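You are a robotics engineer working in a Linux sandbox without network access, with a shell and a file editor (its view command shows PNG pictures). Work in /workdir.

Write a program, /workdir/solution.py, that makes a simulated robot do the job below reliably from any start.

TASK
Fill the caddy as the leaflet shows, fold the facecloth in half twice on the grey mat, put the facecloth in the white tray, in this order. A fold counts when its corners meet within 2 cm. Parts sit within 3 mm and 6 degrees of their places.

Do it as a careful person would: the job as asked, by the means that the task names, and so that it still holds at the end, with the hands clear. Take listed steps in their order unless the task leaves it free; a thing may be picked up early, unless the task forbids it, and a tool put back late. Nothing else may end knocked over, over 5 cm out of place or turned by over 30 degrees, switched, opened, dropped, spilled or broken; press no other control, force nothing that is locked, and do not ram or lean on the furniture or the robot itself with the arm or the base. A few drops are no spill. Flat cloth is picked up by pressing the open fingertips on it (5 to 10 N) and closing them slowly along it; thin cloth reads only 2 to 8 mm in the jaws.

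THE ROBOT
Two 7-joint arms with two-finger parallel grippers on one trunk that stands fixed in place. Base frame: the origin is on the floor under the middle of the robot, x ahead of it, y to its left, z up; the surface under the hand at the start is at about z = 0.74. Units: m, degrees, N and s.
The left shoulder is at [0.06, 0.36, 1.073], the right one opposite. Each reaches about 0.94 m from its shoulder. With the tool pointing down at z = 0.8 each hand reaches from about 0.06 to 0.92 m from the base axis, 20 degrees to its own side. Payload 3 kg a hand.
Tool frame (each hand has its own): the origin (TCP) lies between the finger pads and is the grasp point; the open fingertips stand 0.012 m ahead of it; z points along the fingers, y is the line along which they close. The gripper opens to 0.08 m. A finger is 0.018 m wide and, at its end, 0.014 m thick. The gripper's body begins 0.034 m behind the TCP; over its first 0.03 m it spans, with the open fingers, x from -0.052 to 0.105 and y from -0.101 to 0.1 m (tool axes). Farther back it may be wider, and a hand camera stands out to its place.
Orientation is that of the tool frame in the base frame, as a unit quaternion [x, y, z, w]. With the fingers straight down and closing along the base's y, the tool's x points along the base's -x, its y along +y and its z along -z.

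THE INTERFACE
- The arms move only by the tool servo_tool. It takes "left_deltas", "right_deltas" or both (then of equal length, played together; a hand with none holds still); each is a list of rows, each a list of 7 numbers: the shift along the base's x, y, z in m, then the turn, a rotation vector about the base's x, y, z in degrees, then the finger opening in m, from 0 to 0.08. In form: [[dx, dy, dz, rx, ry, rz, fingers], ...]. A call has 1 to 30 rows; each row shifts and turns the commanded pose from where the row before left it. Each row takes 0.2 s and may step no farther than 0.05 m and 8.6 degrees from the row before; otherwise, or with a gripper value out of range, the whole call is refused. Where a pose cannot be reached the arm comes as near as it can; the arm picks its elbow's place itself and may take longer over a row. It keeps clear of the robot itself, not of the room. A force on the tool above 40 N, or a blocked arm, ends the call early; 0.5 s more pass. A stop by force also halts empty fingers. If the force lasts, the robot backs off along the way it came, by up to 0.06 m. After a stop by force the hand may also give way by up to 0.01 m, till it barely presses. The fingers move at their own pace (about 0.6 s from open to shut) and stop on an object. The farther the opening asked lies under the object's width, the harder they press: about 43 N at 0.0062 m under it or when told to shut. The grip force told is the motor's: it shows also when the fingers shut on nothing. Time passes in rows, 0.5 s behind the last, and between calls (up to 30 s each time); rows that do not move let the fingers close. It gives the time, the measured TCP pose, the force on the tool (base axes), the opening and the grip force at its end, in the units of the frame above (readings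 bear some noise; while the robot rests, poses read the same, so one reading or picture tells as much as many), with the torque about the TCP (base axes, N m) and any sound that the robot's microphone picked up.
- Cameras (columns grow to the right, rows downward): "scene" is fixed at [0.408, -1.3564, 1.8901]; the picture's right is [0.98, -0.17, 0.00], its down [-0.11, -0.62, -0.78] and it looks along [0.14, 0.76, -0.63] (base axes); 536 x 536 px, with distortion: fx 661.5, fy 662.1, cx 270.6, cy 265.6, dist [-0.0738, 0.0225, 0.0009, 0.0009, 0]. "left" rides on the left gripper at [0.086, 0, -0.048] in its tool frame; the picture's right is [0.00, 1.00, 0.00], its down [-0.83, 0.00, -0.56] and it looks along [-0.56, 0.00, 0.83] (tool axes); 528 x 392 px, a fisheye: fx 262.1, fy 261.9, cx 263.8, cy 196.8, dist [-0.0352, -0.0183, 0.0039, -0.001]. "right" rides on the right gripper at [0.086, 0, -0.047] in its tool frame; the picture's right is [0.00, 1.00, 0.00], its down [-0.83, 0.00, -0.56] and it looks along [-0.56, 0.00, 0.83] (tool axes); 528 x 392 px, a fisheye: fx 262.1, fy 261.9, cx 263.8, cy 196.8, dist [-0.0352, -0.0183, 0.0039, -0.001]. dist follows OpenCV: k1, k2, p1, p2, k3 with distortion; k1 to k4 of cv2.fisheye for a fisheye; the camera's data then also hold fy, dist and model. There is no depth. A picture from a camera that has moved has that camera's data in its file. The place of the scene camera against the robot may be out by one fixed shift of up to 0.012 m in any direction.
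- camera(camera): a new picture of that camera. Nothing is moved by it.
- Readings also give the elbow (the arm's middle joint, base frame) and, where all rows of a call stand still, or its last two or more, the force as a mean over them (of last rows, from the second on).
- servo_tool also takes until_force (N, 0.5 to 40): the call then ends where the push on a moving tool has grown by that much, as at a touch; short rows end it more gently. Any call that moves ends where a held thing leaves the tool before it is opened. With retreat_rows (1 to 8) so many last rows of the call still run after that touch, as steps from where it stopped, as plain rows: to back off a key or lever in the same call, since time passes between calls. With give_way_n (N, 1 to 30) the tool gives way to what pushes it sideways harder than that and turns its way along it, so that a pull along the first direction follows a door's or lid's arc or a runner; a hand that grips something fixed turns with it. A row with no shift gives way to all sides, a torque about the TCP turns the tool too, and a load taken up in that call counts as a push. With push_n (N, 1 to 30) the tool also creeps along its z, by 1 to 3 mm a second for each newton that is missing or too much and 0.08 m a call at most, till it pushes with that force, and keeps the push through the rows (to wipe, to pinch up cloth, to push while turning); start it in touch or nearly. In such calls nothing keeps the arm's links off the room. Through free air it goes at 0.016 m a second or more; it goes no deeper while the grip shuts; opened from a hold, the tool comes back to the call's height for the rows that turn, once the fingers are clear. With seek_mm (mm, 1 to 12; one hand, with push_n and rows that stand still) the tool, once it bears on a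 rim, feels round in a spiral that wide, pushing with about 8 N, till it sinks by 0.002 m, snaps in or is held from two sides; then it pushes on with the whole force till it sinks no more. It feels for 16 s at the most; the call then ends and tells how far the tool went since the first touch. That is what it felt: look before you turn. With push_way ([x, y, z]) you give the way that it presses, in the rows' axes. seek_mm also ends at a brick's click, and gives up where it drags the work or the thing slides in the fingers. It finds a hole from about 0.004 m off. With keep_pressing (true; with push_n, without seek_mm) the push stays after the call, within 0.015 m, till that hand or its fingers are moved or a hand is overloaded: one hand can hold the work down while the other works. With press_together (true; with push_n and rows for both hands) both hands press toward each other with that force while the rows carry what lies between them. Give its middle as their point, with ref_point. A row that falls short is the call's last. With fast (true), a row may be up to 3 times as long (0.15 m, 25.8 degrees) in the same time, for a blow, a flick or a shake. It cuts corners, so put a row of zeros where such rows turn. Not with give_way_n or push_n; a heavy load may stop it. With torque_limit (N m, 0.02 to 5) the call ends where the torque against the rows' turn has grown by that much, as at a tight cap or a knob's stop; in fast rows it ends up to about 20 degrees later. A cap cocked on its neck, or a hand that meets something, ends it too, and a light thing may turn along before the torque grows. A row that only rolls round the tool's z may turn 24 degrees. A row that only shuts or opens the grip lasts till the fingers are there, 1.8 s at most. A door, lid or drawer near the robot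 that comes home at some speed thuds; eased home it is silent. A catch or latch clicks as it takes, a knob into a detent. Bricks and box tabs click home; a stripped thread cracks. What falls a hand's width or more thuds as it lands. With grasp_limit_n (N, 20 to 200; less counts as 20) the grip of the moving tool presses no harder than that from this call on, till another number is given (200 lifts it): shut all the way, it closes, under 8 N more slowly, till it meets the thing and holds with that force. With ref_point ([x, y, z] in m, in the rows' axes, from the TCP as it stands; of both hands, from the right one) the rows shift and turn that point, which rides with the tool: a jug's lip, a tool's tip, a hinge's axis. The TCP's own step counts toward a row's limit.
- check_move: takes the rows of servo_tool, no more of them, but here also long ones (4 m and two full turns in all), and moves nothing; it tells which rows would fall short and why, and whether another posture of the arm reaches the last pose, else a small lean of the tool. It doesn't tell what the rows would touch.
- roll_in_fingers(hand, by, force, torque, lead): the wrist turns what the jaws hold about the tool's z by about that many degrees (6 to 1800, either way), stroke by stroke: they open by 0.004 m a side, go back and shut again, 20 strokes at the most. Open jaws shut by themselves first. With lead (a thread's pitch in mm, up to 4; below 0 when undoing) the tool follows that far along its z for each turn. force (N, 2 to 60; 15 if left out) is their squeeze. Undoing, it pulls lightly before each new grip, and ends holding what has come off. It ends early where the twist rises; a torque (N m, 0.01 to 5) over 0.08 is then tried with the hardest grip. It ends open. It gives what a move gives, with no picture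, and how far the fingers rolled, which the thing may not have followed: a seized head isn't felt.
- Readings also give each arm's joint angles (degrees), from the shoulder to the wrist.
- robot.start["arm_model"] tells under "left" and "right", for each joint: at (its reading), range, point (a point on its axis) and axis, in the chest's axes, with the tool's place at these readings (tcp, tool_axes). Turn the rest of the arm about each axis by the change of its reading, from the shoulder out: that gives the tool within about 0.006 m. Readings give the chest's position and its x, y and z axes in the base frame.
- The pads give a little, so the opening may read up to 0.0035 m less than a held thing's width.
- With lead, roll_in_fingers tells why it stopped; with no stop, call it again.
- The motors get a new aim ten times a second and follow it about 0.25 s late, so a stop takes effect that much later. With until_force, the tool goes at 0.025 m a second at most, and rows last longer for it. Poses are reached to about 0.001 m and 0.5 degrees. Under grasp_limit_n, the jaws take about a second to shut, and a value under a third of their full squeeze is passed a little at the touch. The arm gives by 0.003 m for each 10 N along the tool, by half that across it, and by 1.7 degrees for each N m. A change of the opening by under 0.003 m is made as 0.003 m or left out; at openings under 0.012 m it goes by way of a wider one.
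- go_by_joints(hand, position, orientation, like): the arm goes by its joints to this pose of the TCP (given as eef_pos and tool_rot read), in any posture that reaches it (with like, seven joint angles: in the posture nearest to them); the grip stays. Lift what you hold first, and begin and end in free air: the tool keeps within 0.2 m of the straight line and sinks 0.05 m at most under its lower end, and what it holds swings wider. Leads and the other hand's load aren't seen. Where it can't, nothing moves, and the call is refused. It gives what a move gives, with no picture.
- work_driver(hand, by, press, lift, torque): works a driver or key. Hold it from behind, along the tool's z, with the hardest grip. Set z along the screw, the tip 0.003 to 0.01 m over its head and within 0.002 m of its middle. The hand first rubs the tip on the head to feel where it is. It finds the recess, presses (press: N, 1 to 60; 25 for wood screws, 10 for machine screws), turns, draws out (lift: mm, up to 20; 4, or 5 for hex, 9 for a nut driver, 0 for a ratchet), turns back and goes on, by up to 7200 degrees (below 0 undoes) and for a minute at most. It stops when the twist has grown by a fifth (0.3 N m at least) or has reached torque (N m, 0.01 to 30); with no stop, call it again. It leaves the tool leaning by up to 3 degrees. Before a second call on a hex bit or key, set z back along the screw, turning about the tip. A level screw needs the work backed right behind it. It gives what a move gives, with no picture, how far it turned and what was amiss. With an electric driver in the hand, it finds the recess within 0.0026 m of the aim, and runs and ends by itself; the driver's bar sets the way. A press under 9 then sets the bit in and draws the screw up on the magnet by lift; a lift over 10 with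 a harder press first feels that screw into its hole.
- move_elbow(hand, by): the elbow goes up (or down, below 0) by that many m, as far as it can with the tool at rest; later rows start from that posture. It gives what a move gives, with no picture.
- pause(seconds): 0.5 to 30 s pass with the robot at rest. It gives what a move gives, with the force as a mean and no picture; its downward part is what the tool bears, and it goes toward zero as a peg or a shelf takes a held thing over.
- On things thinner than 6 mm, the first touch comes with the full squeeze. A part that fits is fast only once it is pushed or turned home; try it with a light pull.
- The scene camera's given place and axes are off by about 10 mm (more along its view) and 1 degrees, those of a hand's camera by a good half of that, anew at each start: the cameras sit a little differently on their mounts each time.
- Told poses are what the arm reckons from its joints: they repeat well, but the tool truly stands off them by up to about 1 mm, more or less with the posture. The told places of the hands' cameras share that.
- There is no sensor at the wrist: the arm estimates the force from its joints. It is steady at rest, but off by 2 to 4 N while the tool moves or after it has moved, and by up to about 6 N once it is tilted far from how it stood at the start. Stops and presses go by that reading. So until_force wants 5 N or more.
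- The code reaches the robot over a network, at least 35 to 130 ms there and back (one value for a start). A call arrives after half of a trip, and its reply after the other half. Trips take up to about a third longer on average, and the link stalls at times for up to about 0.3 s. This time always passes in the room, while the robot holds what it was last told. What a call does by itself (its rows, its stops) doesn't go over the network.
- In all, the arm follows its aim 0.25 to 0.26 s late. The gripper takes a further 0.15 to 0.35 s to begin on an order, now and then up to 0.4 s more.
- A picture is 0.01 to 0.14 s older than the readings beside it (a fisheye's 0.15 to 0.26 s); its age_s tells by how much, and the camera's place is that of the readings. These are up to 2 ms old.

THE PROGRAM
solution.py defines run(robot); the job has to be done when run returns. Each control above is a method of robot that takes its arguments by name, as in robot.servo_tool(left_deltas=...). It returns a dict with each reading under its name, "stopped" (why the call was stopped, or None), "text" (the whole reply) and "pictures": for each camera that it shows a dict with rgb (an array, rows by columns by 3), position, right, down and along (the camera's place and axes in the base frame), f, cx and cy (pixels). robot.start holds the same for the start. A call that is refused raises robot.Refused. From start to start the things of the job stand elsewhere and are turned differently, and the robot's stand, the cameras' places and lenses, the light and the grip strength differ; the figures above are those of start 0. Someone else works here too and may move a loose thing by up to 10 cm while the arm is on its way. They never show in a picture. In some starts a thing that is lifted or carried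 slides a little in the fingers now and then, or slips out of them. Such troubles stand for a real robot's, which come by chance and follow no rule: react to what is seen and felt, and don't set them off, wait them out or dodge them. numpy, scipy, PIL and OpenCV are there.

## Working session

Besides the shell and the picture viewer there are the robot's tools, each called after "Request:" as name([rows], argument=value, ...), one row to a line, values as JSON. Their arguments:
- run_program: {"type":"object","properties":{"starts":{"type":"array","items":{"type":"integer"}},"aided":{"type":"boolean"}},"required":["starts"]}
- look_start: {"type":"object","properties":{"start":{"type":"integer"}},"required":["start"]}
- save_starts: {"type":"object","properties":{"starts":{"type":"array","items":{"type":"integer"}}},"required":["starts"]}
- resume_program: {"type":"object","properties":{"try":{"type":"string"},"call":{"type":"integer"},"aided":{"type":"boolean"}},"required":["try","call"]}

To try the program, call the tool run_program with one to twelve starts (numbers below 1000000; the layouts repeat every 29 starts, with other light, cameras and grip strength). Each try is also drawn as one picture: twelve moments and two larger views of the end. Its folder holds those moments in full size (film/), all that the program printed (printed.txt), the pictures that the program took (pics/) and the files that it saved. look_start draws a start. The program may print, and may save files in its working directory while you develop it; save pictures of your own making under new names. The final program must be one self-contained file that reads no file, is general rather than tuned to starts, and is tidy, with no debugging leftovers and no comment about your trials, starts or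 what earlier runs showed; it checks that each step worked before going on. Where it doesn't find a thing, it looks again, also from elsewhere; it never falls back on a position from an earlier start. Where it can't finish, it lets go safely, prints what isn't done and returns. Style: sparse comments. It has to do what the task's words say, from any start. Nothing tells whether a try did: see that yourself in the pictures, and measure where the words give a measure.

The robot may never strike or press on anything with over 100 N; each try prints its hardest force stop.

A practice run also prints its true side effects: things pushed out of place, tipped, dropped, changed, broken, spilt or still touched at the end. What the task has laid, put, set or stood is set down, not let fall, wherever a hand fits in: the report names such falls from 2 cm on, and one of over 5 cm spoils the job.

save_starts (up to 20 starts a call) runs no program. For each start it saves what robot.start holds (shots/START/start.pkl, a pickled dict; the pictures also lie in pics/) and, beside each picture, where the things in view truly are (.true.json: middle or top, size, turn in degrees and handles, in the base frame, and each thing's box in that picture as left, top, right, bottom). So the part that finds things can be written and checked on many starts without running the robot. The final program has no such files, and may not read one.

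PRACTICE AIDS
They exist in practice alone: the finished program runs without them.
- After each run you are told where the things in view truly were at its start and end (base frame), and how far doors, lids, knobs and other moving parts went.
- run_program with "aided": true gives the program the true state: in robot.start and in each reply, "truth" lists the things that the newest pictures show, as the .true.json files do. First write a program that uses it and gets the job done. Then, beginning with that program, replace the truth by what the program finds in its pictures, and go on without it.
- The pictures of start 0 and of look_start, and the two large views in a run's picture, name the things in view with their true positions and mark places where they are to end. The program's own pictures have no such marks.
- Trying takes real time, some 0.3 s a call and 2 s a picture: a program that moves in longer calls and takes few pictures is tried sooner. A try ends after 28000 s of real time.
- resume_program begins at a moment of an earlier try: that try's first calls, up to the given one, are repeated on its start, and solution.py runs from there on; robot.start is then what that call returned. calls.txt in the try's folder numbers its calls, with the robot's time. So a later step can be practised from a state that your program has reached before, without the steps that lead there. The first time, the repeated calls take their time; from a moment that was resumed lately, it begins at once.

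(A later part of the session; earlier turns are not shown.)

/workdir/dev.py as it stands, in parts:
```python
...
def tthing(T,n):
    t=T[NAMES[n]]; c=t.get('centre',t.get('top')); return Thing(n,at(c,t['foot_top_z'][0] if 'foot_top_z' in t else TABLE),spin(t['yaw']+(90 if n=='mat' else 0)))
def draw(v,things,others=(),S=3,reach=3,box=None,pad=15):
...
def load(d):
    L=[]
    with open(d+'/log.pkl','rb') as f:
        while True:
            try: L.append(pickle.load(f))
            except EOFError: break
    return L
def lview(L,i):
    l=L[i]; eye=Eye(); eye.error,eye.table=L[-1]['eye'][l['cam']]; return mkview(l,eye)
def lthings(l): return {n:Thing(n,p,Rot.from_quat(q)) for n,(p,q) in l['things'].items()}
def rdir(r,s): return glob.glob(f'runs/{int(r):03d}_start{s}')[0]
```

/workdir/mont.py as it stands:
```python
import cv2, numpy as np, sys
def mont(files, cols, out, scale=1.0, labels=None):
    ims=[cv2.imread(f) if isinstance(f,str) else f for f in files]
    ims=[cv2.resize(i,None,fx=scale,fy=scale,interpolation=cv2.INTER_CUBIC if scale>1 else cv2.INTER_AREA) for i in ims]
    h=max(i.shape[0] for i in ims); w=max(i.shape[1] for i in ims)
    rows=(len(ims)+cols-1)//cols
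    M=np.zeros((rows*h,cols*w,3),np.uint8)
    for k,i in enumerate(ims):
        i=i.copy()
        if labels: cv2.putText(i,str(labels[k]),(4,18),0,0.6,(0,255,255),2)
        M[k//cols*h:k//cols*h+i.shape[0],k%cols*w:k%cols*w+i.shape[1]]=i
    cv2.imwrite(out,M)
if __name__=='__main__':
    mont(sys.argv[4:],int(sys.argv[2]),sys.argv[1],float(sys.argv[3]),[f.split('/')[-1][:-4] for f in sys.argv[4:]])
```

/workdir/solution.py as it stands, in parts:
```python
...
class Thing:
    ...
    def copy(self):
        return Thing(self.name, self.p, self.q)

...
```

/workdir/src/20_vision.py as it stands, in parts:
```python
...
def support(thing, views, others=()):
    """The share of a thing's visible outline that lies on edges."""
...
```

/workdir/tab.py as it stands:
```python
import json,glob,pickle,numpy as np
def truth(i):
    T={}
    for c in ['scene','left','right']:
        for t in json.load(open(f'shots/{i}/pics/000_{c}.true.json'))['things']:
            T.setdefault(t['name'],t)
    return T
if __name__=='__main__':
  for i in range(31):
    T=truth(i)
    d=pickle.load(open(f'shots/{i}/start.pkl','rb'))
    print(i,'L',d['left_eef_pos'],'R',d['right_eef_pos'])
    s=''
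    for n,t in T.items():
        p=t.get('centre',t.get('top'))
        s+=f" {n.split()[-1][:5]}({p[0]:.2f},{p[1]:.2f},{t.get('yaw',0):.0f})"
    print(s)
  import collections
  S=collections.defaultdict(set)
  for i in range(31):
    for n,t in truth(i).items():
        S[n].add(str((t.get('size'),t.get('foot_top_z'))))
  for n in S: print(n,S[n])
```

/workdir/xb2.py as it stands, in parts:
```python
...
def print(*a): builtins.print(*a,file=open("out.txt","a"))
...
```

```bash
cd /workdir; cat src/45_bench.py src/50_caddy.py src/90_run.py tail.py
```

```text
CRUISE = 0.885
PLY = 0.005


class Bench:
    """What stands on the table, and how it is found."""

    def __init__(self, arms):
        self.arms = arms
        self.things = {name: Thing(name) for name in SHAPES}
        self.caddy, self.mat, self.tray = (self.things[name] for name in ('caddy', 'mat', 'tray'))
        self.found, self.seated = set(), []

    def others(self, *names):
        return [self.things[name] for name in self.things if name in self.found - {'mat', *names}]

    def back_edge(self):
        """How far ahead the table is known to be free of the leaflet."""
        return max(self.caddy.world(self.caddy.pieces[0].rings[0])[:, 0].max(), self.mat.p[0] + 0.17) + 0.015

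    def park(self, hand):
        p = self.arms.aim[hand][0]
        self.arms.move({hand: [(at(p, max(p[2], 0.93)), None, None),
                               ((0.5, 0.42 * SIDE[hand], 1.0), attitude(), 0.08)]})

    def view_from(self, hand, p, yaw=0, opening=0.08):
        """A picture from a pose, or from as near to it as the arm reaches."""
        p, q, now = np.array(p, float), attitude(yaw), self.arms.aim[hand][0]
        p[0] = min(p[0], self.back_edge() - 0.04) if 'caddy' in self.found else p[0]
        p -= unit(at(p - shoulder(hand), 0)) * max(0, 0.005 - spare_reach(hand, p, q))
        self.arms.move({hand: [(at(now, max(now[2], CRUISE)), None, None), (at(p, max(p[2], CRUISE)), q, opening),
                               (p, None, None)]}, rest=1)
        return self.arms.look(hand)

    def views_round(self, hand, centre, height, opening=0.08):
        return [self.view_from(hand, at(centre[:2] - heading(yaw) * 0.3 * (height - 0.8), height), yaw, opening)
                for yaw in (60, 0, -60)]

    def locate(self, thing, views, centre, reach, least=0.55):
        """Look for a thing that stands near a point; gives whether it was found."""
        others, step = self.others(thing.name), 0.006 if thing.radius < 0.1 else 0.012
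        places = grid(np.subtract(centre[:2], reach), np.add(centre[:2], reach), step)
        places[:, 2] = TABLE + PLY * (thing.radius < 0.1) * self.over_cloth(places)
        places = places[(gap(places + 0.004 * UP, others) > 0.006) & (places[:, 0] > self.mat.p[0] - 0.21)]
        result = standing(thing, views, places, step, others)
        if result.support > least:
            thing.take_pose(result)
            self.found.add(thing.name)
        return result.support > least

    def over_cloth(self, places):
        return (abs(places - self.mat.p)[..., :2] < 0.135).all(-1)

    def survey_right(self):
        views = [self.view_from('right', p, yaw) for p, yaw in
                 (((0.6, -0.22, 1.02), 0), ((0.68, -0.33, 0.98), 65), ((0.62, -0.02, 1.0), -55))]
        places = grid((0.6, -0.32), (0.86, 0.2), 0.014)
        search(self.mat, views, places, 0.014, [0])
        views += [self.view_from('right', at(self.mat.p + by, 0.91), yaw) for by, yaw in
                  (((-0.06, -0.1, 0), -25), ((-0.03, -0.16, 0), 60))]
        calibrate(self.arms.eyes['right'], views, self.mat, places, [0], [0])
        if self.mat.support < 0.3:
            raise Trouble('the mat was not found')
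        self.found.add('mat')
        self.locate(self.tray, views, self.mat.p + (0.08, -0.4, 0), 0.18)
        self.locate(self.things['lid'], views, (0.7, -0.33), (0.22, 0.38))

    def survey_left(self):
        views = [self.view_from('left', p, yaw) for p, yaw in
                 (((0.68, 0.5, 1.0), -65), ((0.58, 0.34, 1.02), 0), ((0.68, 0.24, 1.0), 65))]
        places = grid((0.58, 0.0), (0.95, 0.62), 0.014)
        search(self.caddy, views, places, 0.014)
        views += [self.view_from('left', at(self.caddy.p + (-0.03, -0.01 * side, 0), 0.89), 65 * side)
                  for side in (1, 0, -1)]
        calibrate(self.arms.eyes['left'], views, self.caddy, places, None, [0, 180])
        if self.caddy.support < 0.6:
            raise Trouble('the caddy was not found')
        self.found.add('caddy')
        for name in ('bottle', 'block', 'bowl', 'dropper', 'brush', 'tub', 'jar'):
            self.locate(self.things[name], views[:3], (0.7, 0.35), (0.2, 0.4))

    def track_caddy(self, views):
        """Fit the caddy where it was, or else search round there; what is in it goes along."""
        caddy, others = self.caddy.copy(), self.others('caddy')
        if fit(caddy, views, ON_TABLE, (6, 3, 2), others) < 0.5:
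            places = grid(self.caddy.p - 0.13, self.caddy.p + 0.13, 0.012)
            yaws = self.caddy.yaw + np.arange(-45, 46, 15)
            caddy = standing(caddy, views, places, 0.012, self.others('caddy', *self.seated), yaws)
        if caddy.support < 0.5:
            return False
        self.caddy.take_pose(caddy)
        for name in self.seated:
            self.things[name].take_pose(seat_of(name, caddy))
        return True

    def is_there(self, thing, views):
        """Fit a standing thing near where it is thought to be; gives whether it is there."""
        guess = thing.copy()
        fit(guess, views, ON_TABLE, (10, 5, 3, 2), self.others(thing.name))
        trace('there', thing.name, guess.support, (guess.p - thing.p) * 1000)
        if guess.support < 0.5 or likeness(guess, views[:1], guess.p[None], guess.q)[0] < 0.2:
            return False
        thing.take_pose(guess)
        return True

    def neighbours_moved(self, view, target):
        """Find anew the loose things near the target that are plainly no longer where they were."""
        moved = False
        for thing in self.others(target.name, 'caddy', 'tray', *self.seated):
            was = thing.p
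            if np.linalg.norm(was - target.p) < 0.2 and thing.tilt < 1 and view.shows(thing, self.others(thing.name)):
                if likeness(thing, [view], was[None], thing.q)[0] < 0.1 and self.locate(thing, [view], was, 0.12, 0.7):
                    trace('neighbour', thing.name, (thing.p - was) * 1000)
                    moved |= np.linalg.norm(thing.p - was) > 0.008
        return moved

    def find(self, hand, thing):
        """Look from several sides for a thing, however it stands or lies, first near where it last was."""
        self.found.discard(thing.name)
        known = thing.p[0] > 0.3
        centre = thing.middle if known else np.array([0.66, 0.33 * SIDE[hand], TABLE])
        for reach, height in ((0.13, 0.9), (0.3, 1.0)) if known else ((0.35, 1.0),):
            views = self.views_round(hand, centre, height)
            if hand == 'left':
                self.track_caddy(views)
            if self.locate(thing, views, centre, reach, 0.7):
                return
            upright = thing.copy()
            if self.locate(upright, views, centre, reach):
                self.found.discard(thing.name)
            seat = seat_of(thing.name, self.caddy)
            guesses = [Thing(thing.name, seat.p + rise * UP, seat.q) for rise in (0, 0.006, 0.012)]
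            anyhow = fallen(thing, views, centre, reach, self.others(thing.name), guesses)
            thing.take_pose(anyhow if anyhow.support > upright.support + 0.08 else upright)
            trace('find', thing.name, upright.support, anyhow.support, anyhow.middle * 1000, anyhow.tilt)
            if thing.support > 0.5:
                if thing.name == 'block' and thing.tilt > 90:
                    thing.place(thing.middle, thing.q * Rot.from_euler('x', np.pi))
                self.found.add(thing.name)
                return
        thing.place(centre, Rot.identity())
        raise Trouble(f'the {thing.name} was not found')


ORDER = ('bottle', 'jar', 'tub', 'block', 'lid', 'brush', 'dropper', 'bowl')
SLID = (0.004, 0.004, 0.008, 6, 6, 3)
# Where round the aim a part is tried, should it meet the rim of its pocket.
PROBES = [radius * heading(150 * k) for radius, count in ((0, 1), (0.0008, 6), (0.0016, 12)) for k in range(0, 12, 12 // count)]


class Grasp:
    """A thing in the fingers of a hand."""

    def __init__(self, bench, hand, thing, grip):
        self.bench, self.arms, self.hand, self.thing, self.width = bench, bench.arms, hand, thing, grip[1]
        self.arms.go(hand, opening=0, rest=4, grasp_limit_n=20 if thing.name == 'block' else 40)
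        self.arms.go(hand, rest=3)
        self.opening = self.arms.opening(hand)
        self.note()

    def note(self):
        p, q = self.arms.pose(self.hand)
        self.offset, self.turn = q.inv().apply(self.thing.p - p), q.inv() * self.thing.q

    def follow(self):
        p, q = self.arms.pose(self.hand)
        self.thing.p, self.thing.q = p + q.apply(self.offset), q * self.turn

    def holds(self):
        opening = self.arms.opening(self.hand)
        return max(self.width - 0.012, self.opening - 0.004, 0.006) < opening < self.width + 0.005

    def move(self, waypoints, **options):
        """Move the hand; raises if the thing is lost. Gives why the move ended early, or None."""
        why = self.arms.move({self.hand: waypoints}, **options)
        self.follow()
        if not self.holds():
            raise Trouble(f'the {self.thing.name} slipped out')
        return why

    def check(self, view):
        """See whether the thing has slid in the fingers, and note where to."""
        others, guess = self.bench.others(self.thing.name), self.thing.copy()
        before = support(guess, [view], others)
        fit(guess, [view], SLID, (16, 8, 4, 2), others)
        trace('check', self.thing.name, before, guess.support, (guess.p - self.thing.p) * 1000, guess.tilt)
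        if guess.support > max(before + 0.2, 0.5):
            self.thing.take_pose(guess)
            self.note()

    def carry(self, foot, q):
        """Lift the thing over all else and bring its foot to a point, with the hand at an attitude."""
        p, now = foot - q.apply(self.offset), self.arms.aim[self.hand][0]
        cruise = max(0.85 + p[2] - foot[2], CRUISE)
        why = self.move([(at(now, cruise), None, None), (at(p, cruise), q, None)], step=0.03)
        why = why or self.move([(p, None, None)], step=0.02, rest=2)
        if why:
            raise Trouble(why)

    def line_up(self, foot, yaw):
        """Bring the thing's foot to a point exactly."""
        thing = self.thing
        for _ in range(3):
            turn = wrap(yaw - thing.yaw, thing.period) if thing.period else 0
            if np.linalg.norm((foot - thing.p) * [1, 1, 0.3]) < 0.00025 and abs(turn) < 0.3:
                break
            p, (p_aim, q_aim) = self.arms.pose(self.hand)[0], self.arms.aim[self.hand]
            self.move([(foot + spin(turn).apply(p - thing.p) + p_aim - p, spin(turn) * q_aim, None)], step=0.005, rest=1)

    def lower(self, by, step=0.0015):
        """Go down till the thing bears on something; gives whether it does."""
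        return bool(self.move([(self.arms.aim[self.hand][0] - by * UP, None, None)], step=step, rest=1, until_force=7))

    def let_go(self):
        self.arms.go(self.hand, opening=self.width + 0.009, rest=4)
        self.arms.shift(self.hand, 0.055 * UP, step=0.014, rest=1)

    def set_down(self, goal, q):
        self.carry(goal.p + 0.02 * UP, q)
        self.check(self.arms.look(self.hand))
        self.lower(self.thing.p[2] - goal.p[2] + 0.008, step=0.002)
        self.let_go()
        self.thing.p, self.thing.q = at(self.thing.p, goal.p[2]), spin(self.thing.yaw)


class Filler:
    """Puts the parts into the caddy."""

    def __init__(self, bench):
        self.bench, self.arms, self.grasp = bench, bench.arms, None

    def approach(self, hand, pose, grip, height):
        now = self.arms.aim[hand][0]
        self.arms.travel({hand: [(at(now, max(now[2], CRUISE)), None, None),
                                 (at(pose.p, CRUISE), pose.q, grip[1] + 0.024)]})
        self.arms.travel({hand: [(at(pose.p, height), None, None)]}, step=0.02, rest=2)

    def close(self, hand, thing, grip):
        self.grasp = Grasp(self.bench, hand, thing, grip)
        if not self.grasp.holds():
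            raise Trouble(f'the {thing.name} was missed')

    def take(self, hand, thing, goal):
        """Grip a standing thing; gives the hand's attitude for standing it at the goal."""
        arms, bench = self.arms, self.bench
        grip, pose, put, _ = plan_transfer(hand, thing, [goal], bench.others(thing.name), bench.back_edge())
        trace('plan', thing.name, grip, pose.room, put.room)
        planned, offset = thing.copy(), pose.p - thing.p
        hover = thing.p[2] + thing.height + 0.028
        self.approach(hand, pose, grip, hover)
        views = [arms.look(hand)]
        if not bench.is_there(thing, views) or np.linalg.norm(thing.p - planned.p) > 0.012:
            raise Trouble(f'the {thing.name} has moved')
        if bench.neighbours_moved(views[0], thing):
            return self.take(hand, thing, goal)
        turn = spin(wrap(thing.yaw - planned.yaw, thing.period) if thing.period else 0)
        offset, planned = turn.apply(offset), thing.copy()
        arms.travel({hand: [(at(thing.p + offset, hover), turn * pose.q, None)]})
        arms.travel({hand: [(thing.p + offset, None, None)]}, step=0.005, rest=1, until_force=9)
        if not bench.is_there(thing, [arms.look(hand)]) or np.linalg.norm(thing.p - planned.p) > 0.005:
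            raise Trouble(f'the {thing.name} has moved')
        arms.shift(hand, thing.p + offset - arms.pose(hand)[0], rest=1)
        self.close(hand, thing, grip)
        bench.is_there(thing, [arms.look(hand)])
        self.grasp.note()
        trace('held', thing.name, self.grasp.offset * 1000)
        return put.q

    def free_spots(self, hand, thing):
        """The roomiest places on the table for standing a thing."""
        bench = self.bench
        places = grid((bench.mat.p[0] - 0.13, -0.55), (0.8, 0.62), 0.04)
        places[:, 2] += PLY * bench.over_cloth(places)
        room = gap(places + 0.01 * UP, bench.others(thing.name)).clip(None, 0.14)
        on_hem = ~bench.over_cloth(places) & (abs(places - bench.mat.p)[:, :2] < 0.22).all(1)
        merit = room - 0.1 * np.linalg.norm(places - thing.p, axis=1) - on_hem - (places[:, 1] * SIDE[hand] < -0.05)
        merit -= 0.06 * bench.over_cloth(places)
        return [Thing(thing.name, p, spin(yaw)) for p in places[np.argsort(-merit)[:8:2]]
                for yaw in ((0, 45) if thing.period else (0,))]

    def stand_up(self, hand, thing):
        """Pick up a thing that leans, lies or rests on another, and stand it on the table."""
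        bench = self.bench
        grip, pose, put, goal = plan_transfer(hand, thing, self.free_spots(hand, thing), bench.others(thing.name),
                                              bench.back_edge())
        trace('stand_up', thing.name, thing.middle * 1000, thing.tilt, grip, pose.room, put.room, pose.merit, put.merit, goal.p * 1000, pose.q.apply(UP), put.q.apply(UP))
        if min(pose.room, put.room) < -0.003:
            raise Trouble(f'there is no room to take the {thing.name}')
        self.approach(hand, pose, grip, pose.p[2] + 0.04)
        self.arms.go(hand, pose.p, step=0.004, rest=1, until_force=7)
        self.close(hand, thing, grip)
        self.grasp.set_down(goal, put.q)
        bench.found.discard(thing.name)

    def seat(self, thing, q):
        """Bring the held thing into its place in the caddy and let go."""
        bench, grasp = self.bench, self.grasp
        depth = (7 if thing.name == 'lid' else POCKETS[thing.name][3]) / 1000
        goal = seat_of(thing.name, bench.caddy)
        grasp.carry(goal.p + (depth + 0.018) * UP, q)
        for attempt, offset in enumerate(PROBES):
            if attempt in (0, 1, 7):
                view = self.arms.look('left')
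                grasp.check(view)
                if not bench.track_caddy([view]) or thing.tilt > 4:
                    raise Trouble(f'the {thing.name} is not lined up with its place')
                aimed, goal = goal, seat_of(thing.name, bench.caddy)
                trace('over', thing.name, (thing.p - goal.p) * 1000, bench.caddy.support, (goal.p - aimed.p) * 1000)
                if np.linalg.norm(goal.p - aimed.p) > 0.008:
                    raise Trouble('the caddy has moved')
            grasp.line_up(goal.p + (*offset, depth + 0.003), goal.yaw)
            start = (thing.p - goal.p) * 1000
            grasp.lower(depth + 0.005)
            trace('down', thing.name, attempt, start, (thing.p - goal.p) * 1000, wrap(thing.yaw - goal.yaw, 90))
            if thing.p[2] < goal.p[2] + 0.4 * depth:
                grasp.let_go()
                return
            grasp.lower(thing.p[2] - goal.p[2] - depth - 0.003, step=0.005)
        raise Trouble(f'the {thing.name} does not go into its place')

    def recover(self, hand, thing):
        """After trouble: stand a held thing on the table, get clear, and take nothing about it for granted."""
        grasp, bench = self.grasp, self.bench
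        if grasp and grasp.holds():
            try:
                grasp.move([(at(self.arms.aim[hand][0], 0.93), None, None)], step=0.02)
                bench.track_caddy([self.arms.look(hand)])
                upright = Rot.from_rotvec(np.cross(thing.q.apply(UP), UP)) * self.arms.aim[hand][1]
                grasp.set_down(self.free_spots(hand, thing)[0], upright)
            except Trouble:
                grasp.holds() and grasp.lower(0.2, step=0.004)
        if self.arms.asked[hand] == 0:
            self.arms.go(hand, opening=grasp.width + 0.009, rest=4)
        bench.found.discard(thing.name)

    def is_seated(self, thing):
        seat = seat_of(thing.name, self.bench.caddy)
        off = thing.middle - seat.middle
        return thing.name in self.bench.found and np.hypot(*off[:2]) < 0.002 and off[2] < 0.0022 and thing.tilt < 4

    def see_seated(self, thing, views):
        """Check in pictures that a thing sits in its place."""
        bench = self.bench
        thing.take_pose(seat_of(thing.name, bench.caddy))
        bench.track_caddy(views)
        thing.take_pose(seat_of(thing.name, bench.caddy))
        guess = thing.copy()
        fit(guess, views, (0.0003, 0.0003, 0.0003, 0, 0, 0.3), (3, 2), bench.others(thing.name))
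        trace('seen', thing.name, guess.support, (guess.p - thing.p) * 1000)
        if guess.support < 0.6 or np.linalg.norm(guess.p - thing.p) > 0.002:
            bench.found.discard(thing.name)

    def stands_free(self, thing):
        return thing.tilt < 1 and thing.p[2] < TABLE + PLY + 0.001

    def work(self, hand, thing, done, step):
        """Repeat a step on a thing until it is done, finding the thing and standing it up as needed."""
        for _ in range(14):
            if done(thing):
                return
            self.grasp = None
            try:
                if thing.name not in self.bench.found:
                    self.bench.find(hand, thing)
                elif not self.stands_free(thing):
                    self.stand_up(hand, thing)
                else:
                    step(thing)
            except Trouble as trouble:
                trace('TROUBLE', trouble)
                self.recover(hand, thing)
        raise Trouble(f'the {thing.name} could not be put in its place')

    def put_in(self, thing):
        self.seat(thing, self.take('left', thing, seat_of(thing.name, self.bench.caddy)))
        self.see_seated(thing, [self.arms.look('left')])

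    def pass_on(self, thing):
        """Set a thing down on the cloth, where both hands reach."""
        x, y, _ = self.bench.mat.p
        goal = Thing(thing.name, (x - 0.05, np.clip(0, y - 0.06, y + 0.07), TABLE + PLY))
        q = self.take('right', thing, goal)
        self.grasp.set_down(goal, q)

    def within_left_reach(self, thing):
        return thing.name in self.bench.found and spare_reach('left', thing.p + 0.03 * UP, attitude()) > 0

    def fill(self):
        bench = self.bench
        for name in ORDER:
            thing = bench.things[name]
            if name == 'lid':
                bench.park('left')
                self.work('right', thing, self.within_left_reach, self.pass_on)
                bench.park('right')
            self.work('left', thing, self.is_seated, self.put_in)
            bench.seated.append(name)


def run(robot):
    bench = Bench(Arms(robot))
    bench.survey_right()
    bench.park('right')
    bench.survey_left()
    Filler(bench).fill()
    bench.park('left')


import pickle, inspect, traceback
np.set_printoptions(precision=1,suppress=True,linewidth=200)
_LOG=[]; _T=[0.0]; _B=[None]
def trace(*a):
    with open('out.txt','a') as f: print(f'{_T[0]:.1f}',*[round(float(x),3) if isinstance(x,(float,np.floating)) else x for x in a],file=f)
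class _Spy:
    def __init__(s,r): s.r=r; s.start=r.start; s.st=r.start; s.n=0
    def __getattr__(s,name):
        def call(**k):
            a=getattr(s.r,name)(**k); s.n+=1; st=[f.function for f in inspect.stack(0)[1:8]]
            who=next((f for f in st if f not in('look','move','go','travel','shift','view_from','views_round','<listcomp>','<dictcomp>')),'')
            if name=='camera':
                b=_B[0]; fr=[f.frame.f_locals for f in inspect.stack(0)[1:8]]; th=next((f['thing'].name for f in fr if isinstance(f.get('thing'),Thing)),'')
                _LOG.append(dict(tag=who,thing=th,n=s.n,cam=k['camera'],pic=a['pictures'][k['camera']],st={u:v for u,v in s.st.items() if u not in('pictures','truth')},truth=a.get('truth'),
                   eye={h:(e.error,e.table) for h,e in b.arms.eyes.items()},things={n:(t.p,t.q.as_quat()) for n,t in b.things.items() if n in b.found},hold=None))
                with open('log.pkl','ab') as f: pickle.dump(_LOG[-1],f)
                trace('  pic',len(_LOG)-1,'call',s.n,who,th)
            elif 'time' in a:
                s.st=a; _T[0]=a['time']
                if name!='servo_tool' or a['stopped'] and 'until_force' not in k or 'push_n' in k:
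                    trace('  call',s.n,who,*[f"{h[0]} {a[h+'_eef_pos']} F{a[h+'_contact_force']} op{a[h+'_opening']} g{a[h+'_grip_force']}" for h in HANDS if h+'_deltas' in k],(a['stopped'] or '')[:60])
            return a
        return call
_init=Bench.__init__
def _i(s,*a): _B[0]=s; _init(s,*a)
Bench.__init__=_i
_run=run
def run(robot):
    try: _run(_Spy(robot))
    except Exception: trace(traceback.format_exc()); print(traceback.format_exc()[-300:])
```

```bash
cd /workdir; cat dev.py sm.py sv.py sv2.py tv.py; ls runs | tail -30; du -sh runs; df -h . | tail -1
```

```text
import glob,pickle,sys,time,json
exec(''.join(open(f).read() for f in sorted(glob.glob('/workdir/src/*.py'))))
from mont import mont
from tab import truth as truth0
NAMES={'bottle':'hand mist bottle','jar':'cotton pad jar','block':'buffer block','tub':'hand balm tub','bowl':'finger bowl','dropper':'cuticle oil dropper','brush':'scrubbing brush','lid':'wooden jar lid','caddy':'manicure caddy','mat':'grey mat','tray':'tray'}
def mkview(l,eye):
    h=l['cam']; st=l['st']
    v=View(l['pic'],eye,(np.array(st[h+'_eef_pos']),Rot.from_quat(st[h+'_tool_rot'])),st[h+'_opening']); v.tag=l['tag']; return v
def truths(d,L):
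    T=truth0(int(d.split('start')[1])%29)
    for l in L:
        for t in l.get('truth') or []: T.setdefault(t['name'],t)
    return T
def tthing(T,n):
    t=T[NAMES[n]]; c=t.get('centre',t.get('top')); return Thing(n,at(c,t['foot_top_z'][0] if 'foot_top_z' in t else TABLE),spin(t['yaw']+(90 if n=='mat' else 0)))
def draw(v,things,others=(),S=3,reach=3,box=None,pad=15):
    im=cv2.resize(v.rgb[...,::-1].astype(np.uint8),None,fx=S,fy=S,interpolation=cv2.INTER_CUBIC)
    hid=cv2.resize(v.clear,None,fx=S,fy=S,interpolation=cv2.INTER_NEAREST)==0; im[hid,0]=im[hid,0]//2+100
    sc=v.paint([*things,*others]); A=[]
    for t in things:
        for pc in t.pieces:
            _,uv,n=v.contour(t,pc); A.append(uv)
            for u in uv: cv2.circle(im,tuple(np.round((u+.5)*S-.5).astype(int).tolist()),0,(0,0,255),-1)
        loc,uv,n,k=v.edges(t,sc,reach)
        for u in uv: cv2.circle(im,tuple(np.round((u+.5)*S-.5).astype(int).tolist()),1,(0,255,0),-1)
    if box is None:
        A=np.vstack(A); box=[*(A.min(0)-pad).clip(0),*(A.max(0)+pad)]
    b=(np.array(box)*S).astype(int); im=im[b[1]:b[3],b[0]:b[2]]
    return cv2.rotate(np.ascontiguousarray(im),cv2.ROTATE_180)
np.set_printoptions(precision=2,suppress=True,linewidth=200)
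def trace(*a): print(*a)
def load(d):
    L=[]
    with open(d+'/log.pkl','rb') as f:
        while True:
            try: L.append(pickle.load(f))
            except EOFError: break
    return L
def lview(L,i):
    l=L[i]; eye=Eye(); eye.error,eye.table=L[-1]['eye'][l['cam']]; return mkview(l,eye)
def lthings(l): return {n:Thing(n,p,Rot.from_quat(q)) for n,(p,q) in l['things'].items()}
def rdir(r,s): return glob.glob(f'runs/{int(r):03d}_start{s}')[0]
# summary of caddy runs: sm.py run [v]
from dev import *
import re
for d in sorted(glob.glob(f'runs/{int(sys.argv[1]):03d}_*'),key=lambda d:int(d.split('start')[1])):
    txt=open(d+'/out.txt').read().split('\n'); o=d.split('_')[1]+':'; n={}
    for l in txt:
        w=l.split()
        if len(w)>2 and w[1]=='down': n[w[2]]=n.get(w[2],0)+1
    print(o,' '.join(f'{k[:4]}{v}' for k,v in n.items()))
    for l in txt:
        w=l.split()
        if len(w)>1 and (w[1] in('TROUBLE','find','stand_up','neighbour','pull') or 'Error' in l or 'Trouble:' in l or (w[1]=='seen' and float(w[3])<0.68) or (w[1]=='check' and float(w[4])>float(w[3])+0.12)): print('   ',re.sub(' +',' ',l)[:170])
from dev import *
# sv.py run start idx... : overlay of the held/target thing and caddy
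def truthings(l):
    T={t['name']:t for t in l['truth'] or []}
    return T
if __name__=='__main__':
    d=rdir(sys.argv[1],sys.argv[2]); L=load(d); ims=[]
    raw='raw' in sys.argv
    for i in [int(a) for a in sys.argv[3:] if a.isdigit()]:
        v=lview(L,i); l=L[i]; im=v.rgb[...,::-1].astype(np.uint8)[120:370,130:400]
        ims.append(cv2.rotate(cv2.resize(im,None,fx=1.6,fy=1.6,interpolation=cv2.INTER_CUBIC),cv2.ROTATE_180))
    mont(ims,3,'v/a.png')
from dev import *
L=load(rdir(sys.argv[1],sys.argv[2])); ims=[]; seen={}
for i,l in enumerate(L):
    if l['tag']=='take' and l['cam']=='left': seen.setdefault(l['thing'],[]).append(i)
for n in sys.argv[3:]:
    i=seen[n][-2]; v=lview(L,i); T=lthings(L[i+1]); 
    ims.append(draw(v,[T[n]],[t for k,t in T.items() if k not in(n,'mat')],S=3,pad=8))
mont(ims,3,'v/a.png')
from dev import *
for s in sys.argv[2:]:
    L=load(rdir(sys.argv[1],s))
    for i,l in enumerate(L):
        if l['tag'] not in('seat','take'): continue
        n=l['thing']; T={t['name']:t for t in l['truth']}; t=T.get(NAMES[n]); h=l['cam']
        if not t: print(i,n,'no truth'); continue
        p=np.array(l['st'][h+'_eef_pos']); q=Rot.from_quat(l['st'][h+'_tool_rot']); f=q.apply(UP)
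        th=lthings(l)[n]; est=th.p+th.q.apply(UP)*th.height/2
        if l['tag']=='seat' and l['hold']:
            hp,hq=l['hold']; est=p+q.apply(hp)+(q*Rot.from_quat(hq)).apply(UP)*th.height/2
        print(i,l['tag'],n,'true-tcp(tool)',q.inv().apply(np.array(t['centre'])-p)*1000,'est-true',(est-t['centre'])*1000,'tilt',t['tilt'],'foot',t['foot_top_z'][0],'lean %.1f'%np.degrees(np.arccos(-f[2])),'yaw %.0f'%yaw_of(h,q),'spare %.3f'%spare_reach(h,p,q))
040_start31
040_start32
040_start34
040_start35
040_start36
040_start37
040_start38
040_start40
040_start45
040_start49
040_start54
040_start56
041_start0
041_start4
042_start1
042_start10
042_start11
042_start2
042_start3
042_start8
043_start13
043_start14
043_start17
043_start18
044_start0
044_start1
044_start10
044_start3
044_start4
044_start8
2.6G	runs
/dev/vda        252G  4.2G   78G   6% /
```

```bash
cd /workdir; grep -v "^.*  call" runs/044_start3/out.txt | cut -c1-170 | head -150
```

```text
2.0   pic 0 call 2 survey_right 
5.6   pic 1 call 4 survey_right 
10.4   pic 2 call 6 survey_right 
13.3   pic 3 call 8 survey_right 
17.2   pic 4 call 10 survey_right 
27.4   pic 5 call 13 survey_left 
30.7   pic 6 call 15 survey_left 
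34.2   pic 7 call 17 survey_left 
37.1   pic 8 call 19 survey_left 
40.5   pic 9 call 21 survey_left 
43.9   pic 10 call 23 survey_left 
43.9 plan bottle (0.076, 0.018, 0, 0) 0.029 0.053
57.2   pic 11 call 26 take bottle
57.2 there bottle 0.952 [0.1 0.8 0. ]
61.0   pic 12 call 29 take bottle
61.0 there bottle 0.884 [-0.5 -0.   0. ]
66.1   pic 13 call 33 take bottle
66.1 there bottle 0.902 [ 0.5 -0.4  0. ]
66.1 held bottle [-0.4  0.  76.2]
73.2   pic 14 call 36 seat bottle
73.2 check bottle 0.86 0.959 [ 0.1  0.3 -0. ] 0.231
73.2 over bottle [-0.9  0.5 29. ] 0.993 [ 0.3 -0.1  0. ]
80.4 down bottle 0 [-0.5  0.6 15.2] [-0.4  0.1 -1. ] -18.582
83.9   pic 15 call 43 put_in bottle
83.9 seen bottle 0.873 [-0.   0.6 -1. ]
83.9 plan jar (0.042, 0.05, 0, 0) 0.02 0.018
89.2   pic 16 call 46 take jar
89.2 there jar 0.772 [-0.6 -0.1  0. ]
92.9   pic 17 call 49 take jar
92.9 there jar 0.809 [ 0.1 -0.1  0. ]
97.8   pic 18 call 53 take jar
97.8 there jar 0.733 [ 0.  -0.1  0. ]
97.8 held jar [-4.1 -0.4 41.8]
104.3   pic 19 call 56 seat jar
104.3 check jar 0.64 0.691 [ 0.8 -1.  -0.5] 2.124
104.3 over jar [ 0.5  0.6 30.1] 0.991 [-0.2  0.4  0. ]
109.6 down jar 0 [-0.2 -0.1 15. ] [-0.4  0.1  0.3] 2.331
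113.3   pic 20 call 61 put_in jar
113.3 seen jar 0.787 [-0.1 -0.2  0.1]
113.3 plan tub (0.044, 0.037, 0, 0) 0.023 0.021
118.5   pic 21 call 64 take tub
118.5 there tub 0.866 [0.3 0.7 0. ]
122.0   pic 22 call 67 take tub
122.0 there tub 0.561 [-1.2  0.3  0. ]
127.0   pic 23 call 71 take tub
127.0 there tub 0.601 [1.  0.5 0. ]
127.0 held tub [-0.5  0.2 44.6]
132.3   pic 24 call 74 seat tub
132.3 check tub 0.509 0.778 [ 0.5 -0.   0.7] 0.646
132.3 over tub [ 0.3 -0.1 30.7] 1.0 [-0.1  0.   0. ]
139.7 down tub 0 [-0.5 -0.1 15.3] [0.7 0.1 0.9] 23.626
143.8   pic 25 call 81 put_in tub
143.8 seen tub 0.861 [ 0.6 -0.2 -0. ]
143.8 plan block (0.072, 0.025, 0, 0) 0.029 0.023
148.1   pic 26 call 84 take block
148.1 there block 0.971 [0.2 0.5 0. ]
151.9   pic 27 call 87 take block
151.9 there block 0.787 [-0.4  0.2  0. ]
156.9   pic 28 call 91 take block
156.9 there block 0.69 [ 0.8 -2.7  0. ]
156.9 held block [-0.  -2.6 72.7]
163.6   pic 29 call 94 seat block
163.6 check block 0.581 0.672 [  0.6 -22.5 -37.5] 3.514
163.6 over block [ 0.8  0.9 33. ] 0.988 [ 0.  -0.3  0. ]
171.2 down block 0 [ 0.3  0.5 19.1] [ 0.3  0.5 -0.3] -0.003
174.9   pic 30 call 101 put_in block
174.9 seen block 0.916 [ 0.5 -0.   0.1]
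179.1 plan lid (0.029, 0.013, 0, 0) 0.019 0.024
183.6   pic 31 call 105 take lid
183.6 there lid 0.961 [-0.9 -0.4  0. ]
186.7   pic 32 call 108 take lid
186.7 there lid 0.821 [-0.8  0.1  0. ]
191.6   pic 33 call 112 take lid
191.6 there lid 0.609 [ 1.4 -1.8  0. ]
191.6 held lid [-1.6 -1.4 29.2]
198.1   pic 34 call 115 set_down lid
198.1 check lid 0.419 0.517 [-0.7  0.6  5.7] 13.717
210.1 plan lid (0.029, 0.013, 0, 0) 0.024 0.01
216.5   pic 35 call 122 take lid
216.5 there lid 0.944 [-0.9  2.4  0. ]
219.6   pic 36 call 125 take lid
219.6 there lid 0.904 [ 0.1 -0.2  0. ]
224.7   pic 37 call 129 take lid
224.7 there lid 0.871 [0.1 0.3 0. ]
224.7 held lid [-0.2  0.2 29. ]
230.2   pic 38 call 132 seat lid
230.2 check lid 0.683 0.825 [ 0.2 -0.2 -0.1] 1.315
230.2 over lid [ 0.4 -0.4 24.8] 0.99 [0.3 0.2 0. ]
236.9 down lid 0 [-0.1  0.9  9.7] [-0.1  0.7  0.2] 15.627
240.6   pic 39 call 139 put_in lid
240.6 seen lid 0.898 [-0.3  0.6 -0. ]
240.6 plan brush (0.026, 0.066, 90, -0.004) 0.015 0.008
245.5   pic 40 call 142 take brush
245.5 there brush 0.908 [-0.9 -0.1  0. ]
248.8   pic 41 call 145 take brush
248.8 there brush 0.784 [-0.1 -0.   0. ]
253.7   pic 42 call 149 take brush
253.7 there brush 0.92 [-0.4  0.3  0. ]
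253.7 held brush [-1.8 -0.2 25.9]
258.8   pic 43 call 152 seat brush
258.8 check brush 0.92 1.0 [-0.1  0.  -0. ] 0.556
258.8 over brush [-0.  -0.1 23.4] 0.879 [-0.1  0.1  0. ]
264.4 down brush 0 [0.8 1.1 8.9] [0.6 1.2 5.6] 0.292
265.4   pic 44 call 158 seat brush
265.4 check brush 0.345 0.96 [-0.6  0.2 -0.4] 0.832
265.4 over brush [1.  1.2 8.7] 0.881 [-0.8  0.1  0. ]
270.9 down brush 1 [1.4 0.3 9.2] [1.6 0.5 5.8] 0.051
276.6 down brush 2 [ 1.  -1.1  8.6] [ 0.9 -1.3  5.8] 0.051
283.3 down brush 3 [-0.9  0.2  9.7] [-0.4 -0.2 -0.2] 0.052
286.9   pic 45 call 175 put_in brush
286.9 seen brush 0.561 [-0.8 -0.  -0.1]
290.6   pic 46 call 177 find brush
293.8   pic 47 call 179 find brush
297.1   pic 48 call 181 find brush
297.1 find brush 0.0 0.932 [737.5 152.2 772.1] 8.497
297.1 stand_up brush [737.5 152.2 772.1] 8.497 (0.026, 0.066, 90, -0.004) 0.008 0.013 0.034 0.037 [724.7 490.  740. ] [ 0.2 -0.  -1. ] [ 0.2 -0.2 -0.9]
321.9   pic 49 call 189 set_down brush
321.9 check brush 0.56 0.978 [ 0.6 -0.6 -2.2] 5.675
333.5   pic 50 call 194 find brush
336.9   pic 51 call 196 find brush
340.1   pic 52 call 198 find brush
340.1 plan brush (0.026, 0.066, 90, -0.004) 0.015 0.008
344.9   pic 53 call 201 take brush
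344.9 there brush 0.97 [-0.1  0.3  0. ]
348.3   pic 54 call 204 take brush
348.3 there brush 0.909 [ 0.  -0.2  0. ]
353.2   pic 55 call 208 take brush
353.2 there brush 0.88 [-0.2  0.3  0. ]
353.2 held brush [-0.8  0.1 26.4]
359.3   pic 56 call 211 seat brush
359.3 check brush 0.88 1.0 [-0.6  0.   0.1] 0.488
359.3 over brush [ 0.7 -0.7 23.8] 0.91 [-1.1 -0.7  0. ]
365.8 down brush 0 [-0.2 -0.4  9. ] [-0.2 -0.  -0.2] 0.514
369.9   pic 57 call 218 put_in brush
369.9 seen brush 0.828 [-0.5 -0.3 -0. ]
369.9 plan dropper (0.055, 0.015, 0, 0) 0.031 0.017
374.3   pic 58 call 221 take dropper
374.3 there dropper 0.899 [-0.5  0.3  0. ]
378.2   pic 59 call 224 take dropper
378.2 there dropper 0.885 [0.1 0.1 0. ]
383.2   pic 60 call 228 take dropper
383.2 there dropper 0.897 [-0.5 -0.3  0. ]
383.2 held dropper [ 0.8  0.  55.6]
388.1   pic 61 call 231 seat dropper
388.1 check dropper 0.798 0.825 [0.1 0.3 0.5] 0.439
388.1 over dropper [-0.5  0.2 30.5] 0.966 [-0.1  0.2  0. ]
394.8 down dropper 0 [-0.1  0.2 14.7] [0.6 0.4 0. ] 4.69
398.7   pic 62 call 237 put_in dropper
398.7 seen dropper 0.814 [0.6 0.5 0. ]
398.7 plan bowl (0.036, 0.056, 0, 0) 0.025 0.014
```

```bash
cd /workdir; grep -v "^.*  call" runs/044_start3/out.txt | cut -c1-170 | sed -n 150,185p; grep -n "there lid\|TROUBLE\|check lid" runs/044_start8/out.txt | head -30
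```

```text
398.7 plan bowl (0.036, 0.056, 0, 0) 0.025 0.014
403.8   pic 63 call 240 take bowl
403.8 there bowl 0.606 [-1.7  0.7  0. ]
407.1   pic 64 call 243 take bowl
407.1 there bowl 0.262 [-1.6  0.4  0. ]
407.1 TROUBLE the bowl has moved
410.9   pic 65 call 245 find bowl
414.1   pic 66 call 247 find bowl
417.3   pic 67 call 249 find bowl
417.3 plan bowl (0.036, 0.056, 0, 0) 0.025 0.014
423.3   pic 68 call 252 take bowl
423.3 there bowl 0.654 [-0.7  0.3  0. ]
426.6   pic 69 call 255 take bowl
426.6 there bowl 0.246 [-1.4  0.2  0. ]
426.6 TROUBLE the bowl has moved
430.4   pic 70 call 257 find bowl
433.6   pic 71 call 259 find bowl
436.8   pic 72 call 261 find bowl
436.8 plan bowl (0.036, 0.056, 0, 0) 0.025 0.014
442.9   pic 73 call 264 take bowl
442.9 there bowl 0.649 [-0.9  0.6  0. ]
446.2   pic 74 call 267 take bowl
446.2 there bowl 0.225 [-1.5 -0.2  0. ]
446.2 TROUBLE the bowl has moved
450.0   pic 75 call 269 find bowl
453.2   pic 76 call 271 find bowl
456.4   pic 77 call 273 find bowl
456.4 plan bowl (0.036, 0.056, 0, 0) 0.025 0.014
462.2   pic 78 call 276 take bowl
462.2 there bowl 0.637 [-0.8  0.5  0. ]
465.5   pic 79 call 279 take bowl
465.5 there bowl 0.346 [-1.1  0.2  0. ]
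465.5 TROUBLE the bowl has moved
469.4   pic 80 call 281 find bowl
472.6   pic 81 call 283 find bowl
475.7   pic 82 call 285 find bowl
81:206.3 there lid 0.869 [-0.4  0.1  0. ]
83:209.4 there lid 0.33 [0.6 1.2 0. ]
84:209.4 TROUBLE the lid has moved
90:225.3 there lid 0.838 [-0.1 -0.   0. ]
92:228.3 there lid 0.723 [0.2 0.1 0. ]
94:233.3 there lid 0.385 [1.3 1.4 0. ]
97:238.6 check lid 0.377 0.377 [ 0.1 -2.6  3. ] 11.541
100:257.3 there lid 0.886 [ 0.5 -2.2  0. ]
102:260.4 there lid 0.448 [ 2.1 -0.1  0. ]
103:260.4 TROUBLE the lid has moved
109:277.1 there lid 0.854 [0.2 0.4 0. ]
111:280.1 there lid 0.421 [ 3.3 -2.   0. ]
112:280.1 TROUBLE the lid has moved
118:296.4 there lid 0.873 [0.1 0.2 0. ]
120:299.4 there lid 0.566 [ 1.5 -0.7  0. ]
122:304.3 there lid 0.492 [ 1.9 -0.6  0. ]
125:310.7 check lid 0.326 0.615 [-1.1 -0.3  6.1] 17.575
126:310.7 TROUBLE the lid is not lined up with its place
129:318.3 check lid 0.446 0.581 [ 0.2 -0.1  7.2] 15.937
135:339.9 there lid 0.197 [-0.4  0.4  0. ]
136:339.9 TROUBLE the lid has moved
142:355.8 there lid 0.442 [-0.1 -2.1  0. ]
143:355.8 TROUBLE the lid has moved
149:372.1 there lid 0.904 [ 0.4 -0.2  0. ]
151:375.3 there lid 0.414 [ 0.2 -2.6  0. ]
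152:375.3 TROUBLE the lid has moved
158:391.5 there lid 0.938 [-0.1  0.4  0. ]
160:394.7 there lid 0.5 [ 1.6 -1.9  0. ]
162:400.0 there lid 0.413 [-0.  -2.5  0. ]
165:404.9 check lid 0.416 0.573 [-1.4 -0.5  5.1] 15.182
```

```bash
cd /workdir; cat > t10.py <<'E'
from dev import *
ims=[]
for s,idx,n in ((3,(63,64),'bowl'),(8,None,'lid')):
    L=load(rdir(44,s))
    if idx is None: idx=[i for i,l in enumerate(L) if l['thing']=='lid' and l['tag']=='take'][:2]
    for i in idx:
        v=lview(L,i); T=lthings(L[i]); t={a['name']:a for a in L[i]['truth']}
        th=tthing(t,n)
        print(s,i,(T[n].p-th.p)*1000,support(th,[v]),support(T[n],[v]))
        ims.append(draw(v,[T[n]],[t for k,t in T.items() if k not in(n,'mat')],S=3,pad=12))
mont(ims,2,'v/a.png')
E
python3 t10.py
```

```text
3 63 [ 0.83 -0.71  0.  ] 0.5475113122171946 0.3317972350230415
3 64 [-0.87 -0.01  0.  ] 0.5859030837004405 0.33624454148471616
8 33 [ 0.59 -0.17  0.  ] 0.87 0.7525252525252525
8 34 [ 0.17 -0.1   0.  ] 0.723404255319149 0.723404255319149
```

View /workdir/v/a.png

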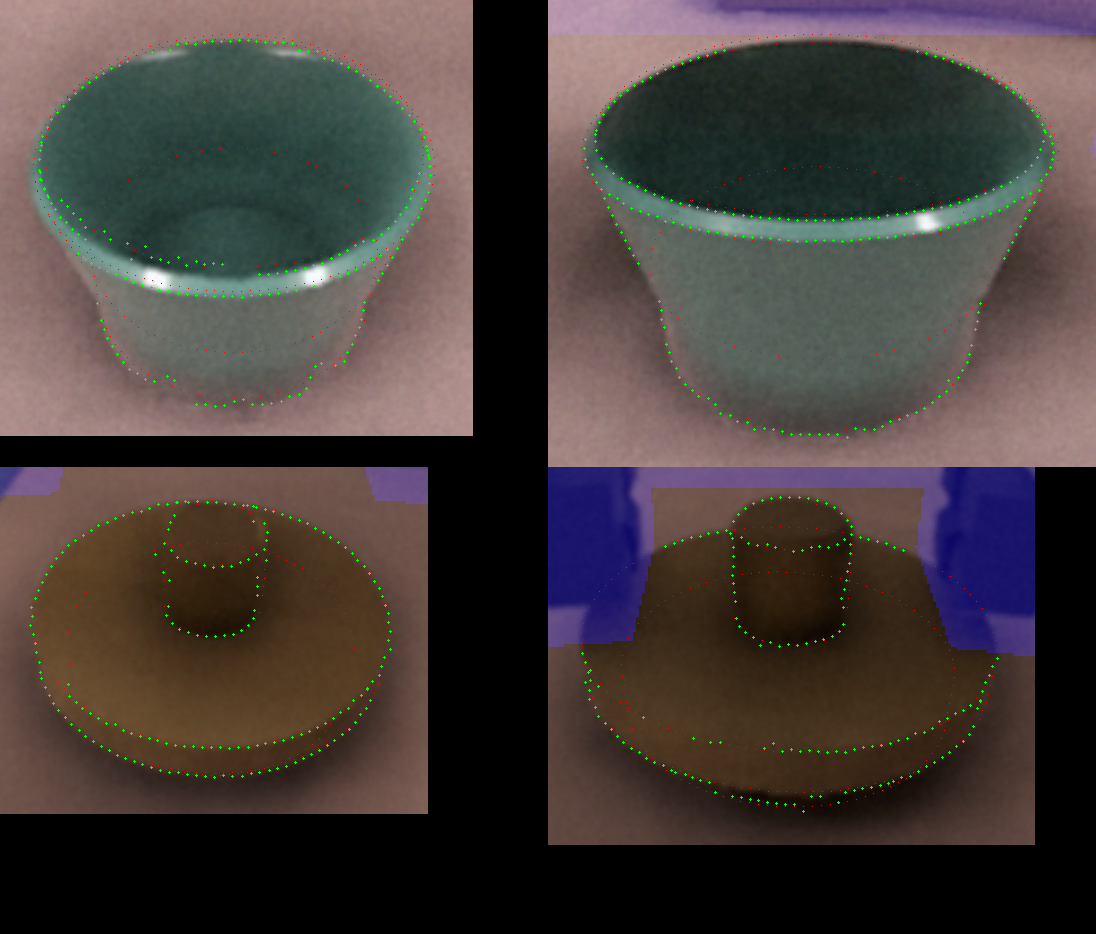

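```bash
cd /workdir; sed -n 150,160p runs/044_start3/calls.txt | cut -c1-400; cat > xs.py <<'E'
def run(robot):
    import numpy as np
    from scipy.spatial.transform import Rotation as Rot
    np.set_printoptions(precision=2,suppress=True,linewidth=200)
    f=open('out.txt','w')
    st=robot.start; p0=np.array(st['left_eef_pos']); cmd=p0.copy()
    def mv(rows,tag,**k):
        nonlocal cmd
        a=robot.servo_tool(left_deltas=[[*r,0,0,0,0.03] for r in rows],**k); cmd=cmd+np.sum(rows,0)
        q=Rot.from_quat(a['left_tool_rot'])*Rot.from_quat([0,1,0,0]).inv()
        print(tag,'cmd',(cmd-ref)*1000,'err',(np.array(a['left_eef_pos'])-cmd)*1000,'rot',q.as_rotvec(degrees=True),'F',a['left_contact_force'],a['time'],file=f); f.flush()
    ref=np.array([0.74,0.15,0.87])
    mv([(ref+(0,0,0.05)-cmd)/12]*12,'go')
    mv([(0,0,-0.0125)]*4+[(0,0,0)]*2,'down')
    Z=[(0,0,0)]
    for ax in (0,1):
        e=np.eye(3)[ax]
        for s in (1,1,1,1,-1,-1,-1,-1,-1,-1,1,1): mv([e*s*0.0004]+Z,'step%d'%ax)
    for k in range(3):
        mv([(0,0,0.004)]*2+[(0,0,-0.004)]*2+Z,'bob')
    for k in range(4): mv([(0,0,-0.0015)]*3,'creep',until_force=7)
    mv([(0,0,0.018)]+Z,'up')
    for k in range(4): mv([(0.0004,0,0.004),(0,0,0.004)]+[(0,0,-0.002)]*4+Z,'bob x')
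    for k in range(4): mv([(0,0.0004,0.004),(0,0,0.004)]+[(0,0,-0.002)]*4+Z,'bob y')
    for k in range(2): mv(Z*5,'rest')
E
cp solution.py sol_keep.py; cp xs.py solution.py
```

```text
150 257.0 s servo_tool
151 258.8 s servo_tool
152 258.9 s camera
153 260.8 s servo_tool
154 261.8 s servo_tool
155 262.8 s servo_tool
156 264.4 s servo_tool
157 265.4 s servo_tool
158 265.6 s camera
159 266.9 s servo_tool
160 268.0 s servo_tool
```

Request:
run_program(starts=[3])

```text
start 3: the program ran to its end; ended at 62 s after 44 calls; force stops 0; side effects: none; picture: runs/045_start3/film.png
truly, at the start (base frame, m): manicure caddy middle [0.776, 0.211, 0.752], turned -96.0 degrees; hand mist bottle middle [0.568, 0.383, 0.783], turned 156.0 degrees; cotton pad jar middle [0.571, 0.227, 0.765], turned 38.0 degrees; buffer block middle [0.747, 0.382, 0.782], turned 96.0 degrees; hand balm tub middle [0.645, 0.261, 0.766], turned 168.0 degrees; finger bowl middle [0.561, 0.314, 0.757], turned -100.0 degrees; cuticle oil dropper middle [0.657, 0.135, 0.775], turned 173.0 degrees; scrubbing brush middle [0.562, 0.109, 0.752], turned -53.0 degrees; wooden jar lid middle [0.581, -0.396, 0.753], turned -5.0 degrees; facecloth middle [0.739, -0.105, 0.743], its own corners [[0.591, 0.05, 0.743], [0.594, -0.252, 0.743], [0.878, -0.254, 0.743], [0.874, 0.047, 0.744]], 100% lying open; grey mat top [0.695, -0.11, 0.74], turned -90.0 degrees; tray top [0.822, -0.437, 0.744], turned -79.0 degrees
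truly, at the end (base frame, m): manicure caddy middle [0.776, 0.211, 0.752], turned -96.0 degrees; hand mist bottle middle [0.568, 0.383, 0.783], turned 156.0 degrees; cotton pad jar middle [0.571, 0.227, 0.765], turned 38.0 degrees; buffer block middle [0.747, 0.382, 0.782], turned 96.0 degrees; hand balm tub middle [0.645, 0.261, 0.766], turned 168.0 degrees; finger bowl middle [0.561, 0.314, 0.757], turned -100.0 degrees; cuticle oil dropper middle [0.657, 0.135, 0.775], turned 173.0 degrees; scrubbing brush middle [0.562, 0.109, 0.752], turned -53.0 degrees; wooden jar lid middle [0.581, -0.396, 0.753], turned -5.0 degrees; facecloth middle [0.739, -0.105, 0.743], its own corners [[0.591, 0.05, 0.743], [0.594, -0.252, 0.743], [0.878, -0.254, 0.743], [0.874, 0.047, 0.744]], 100% lying open; grey mat top [0.695, -0.11, 0.74], turned -90.0 degrees; tray top [0.822, -0.437, 0.744], turned -79.0 degrees; manicure leaflet middle [1.049, -0.035, 0.873], turned -92.0 degrees
```

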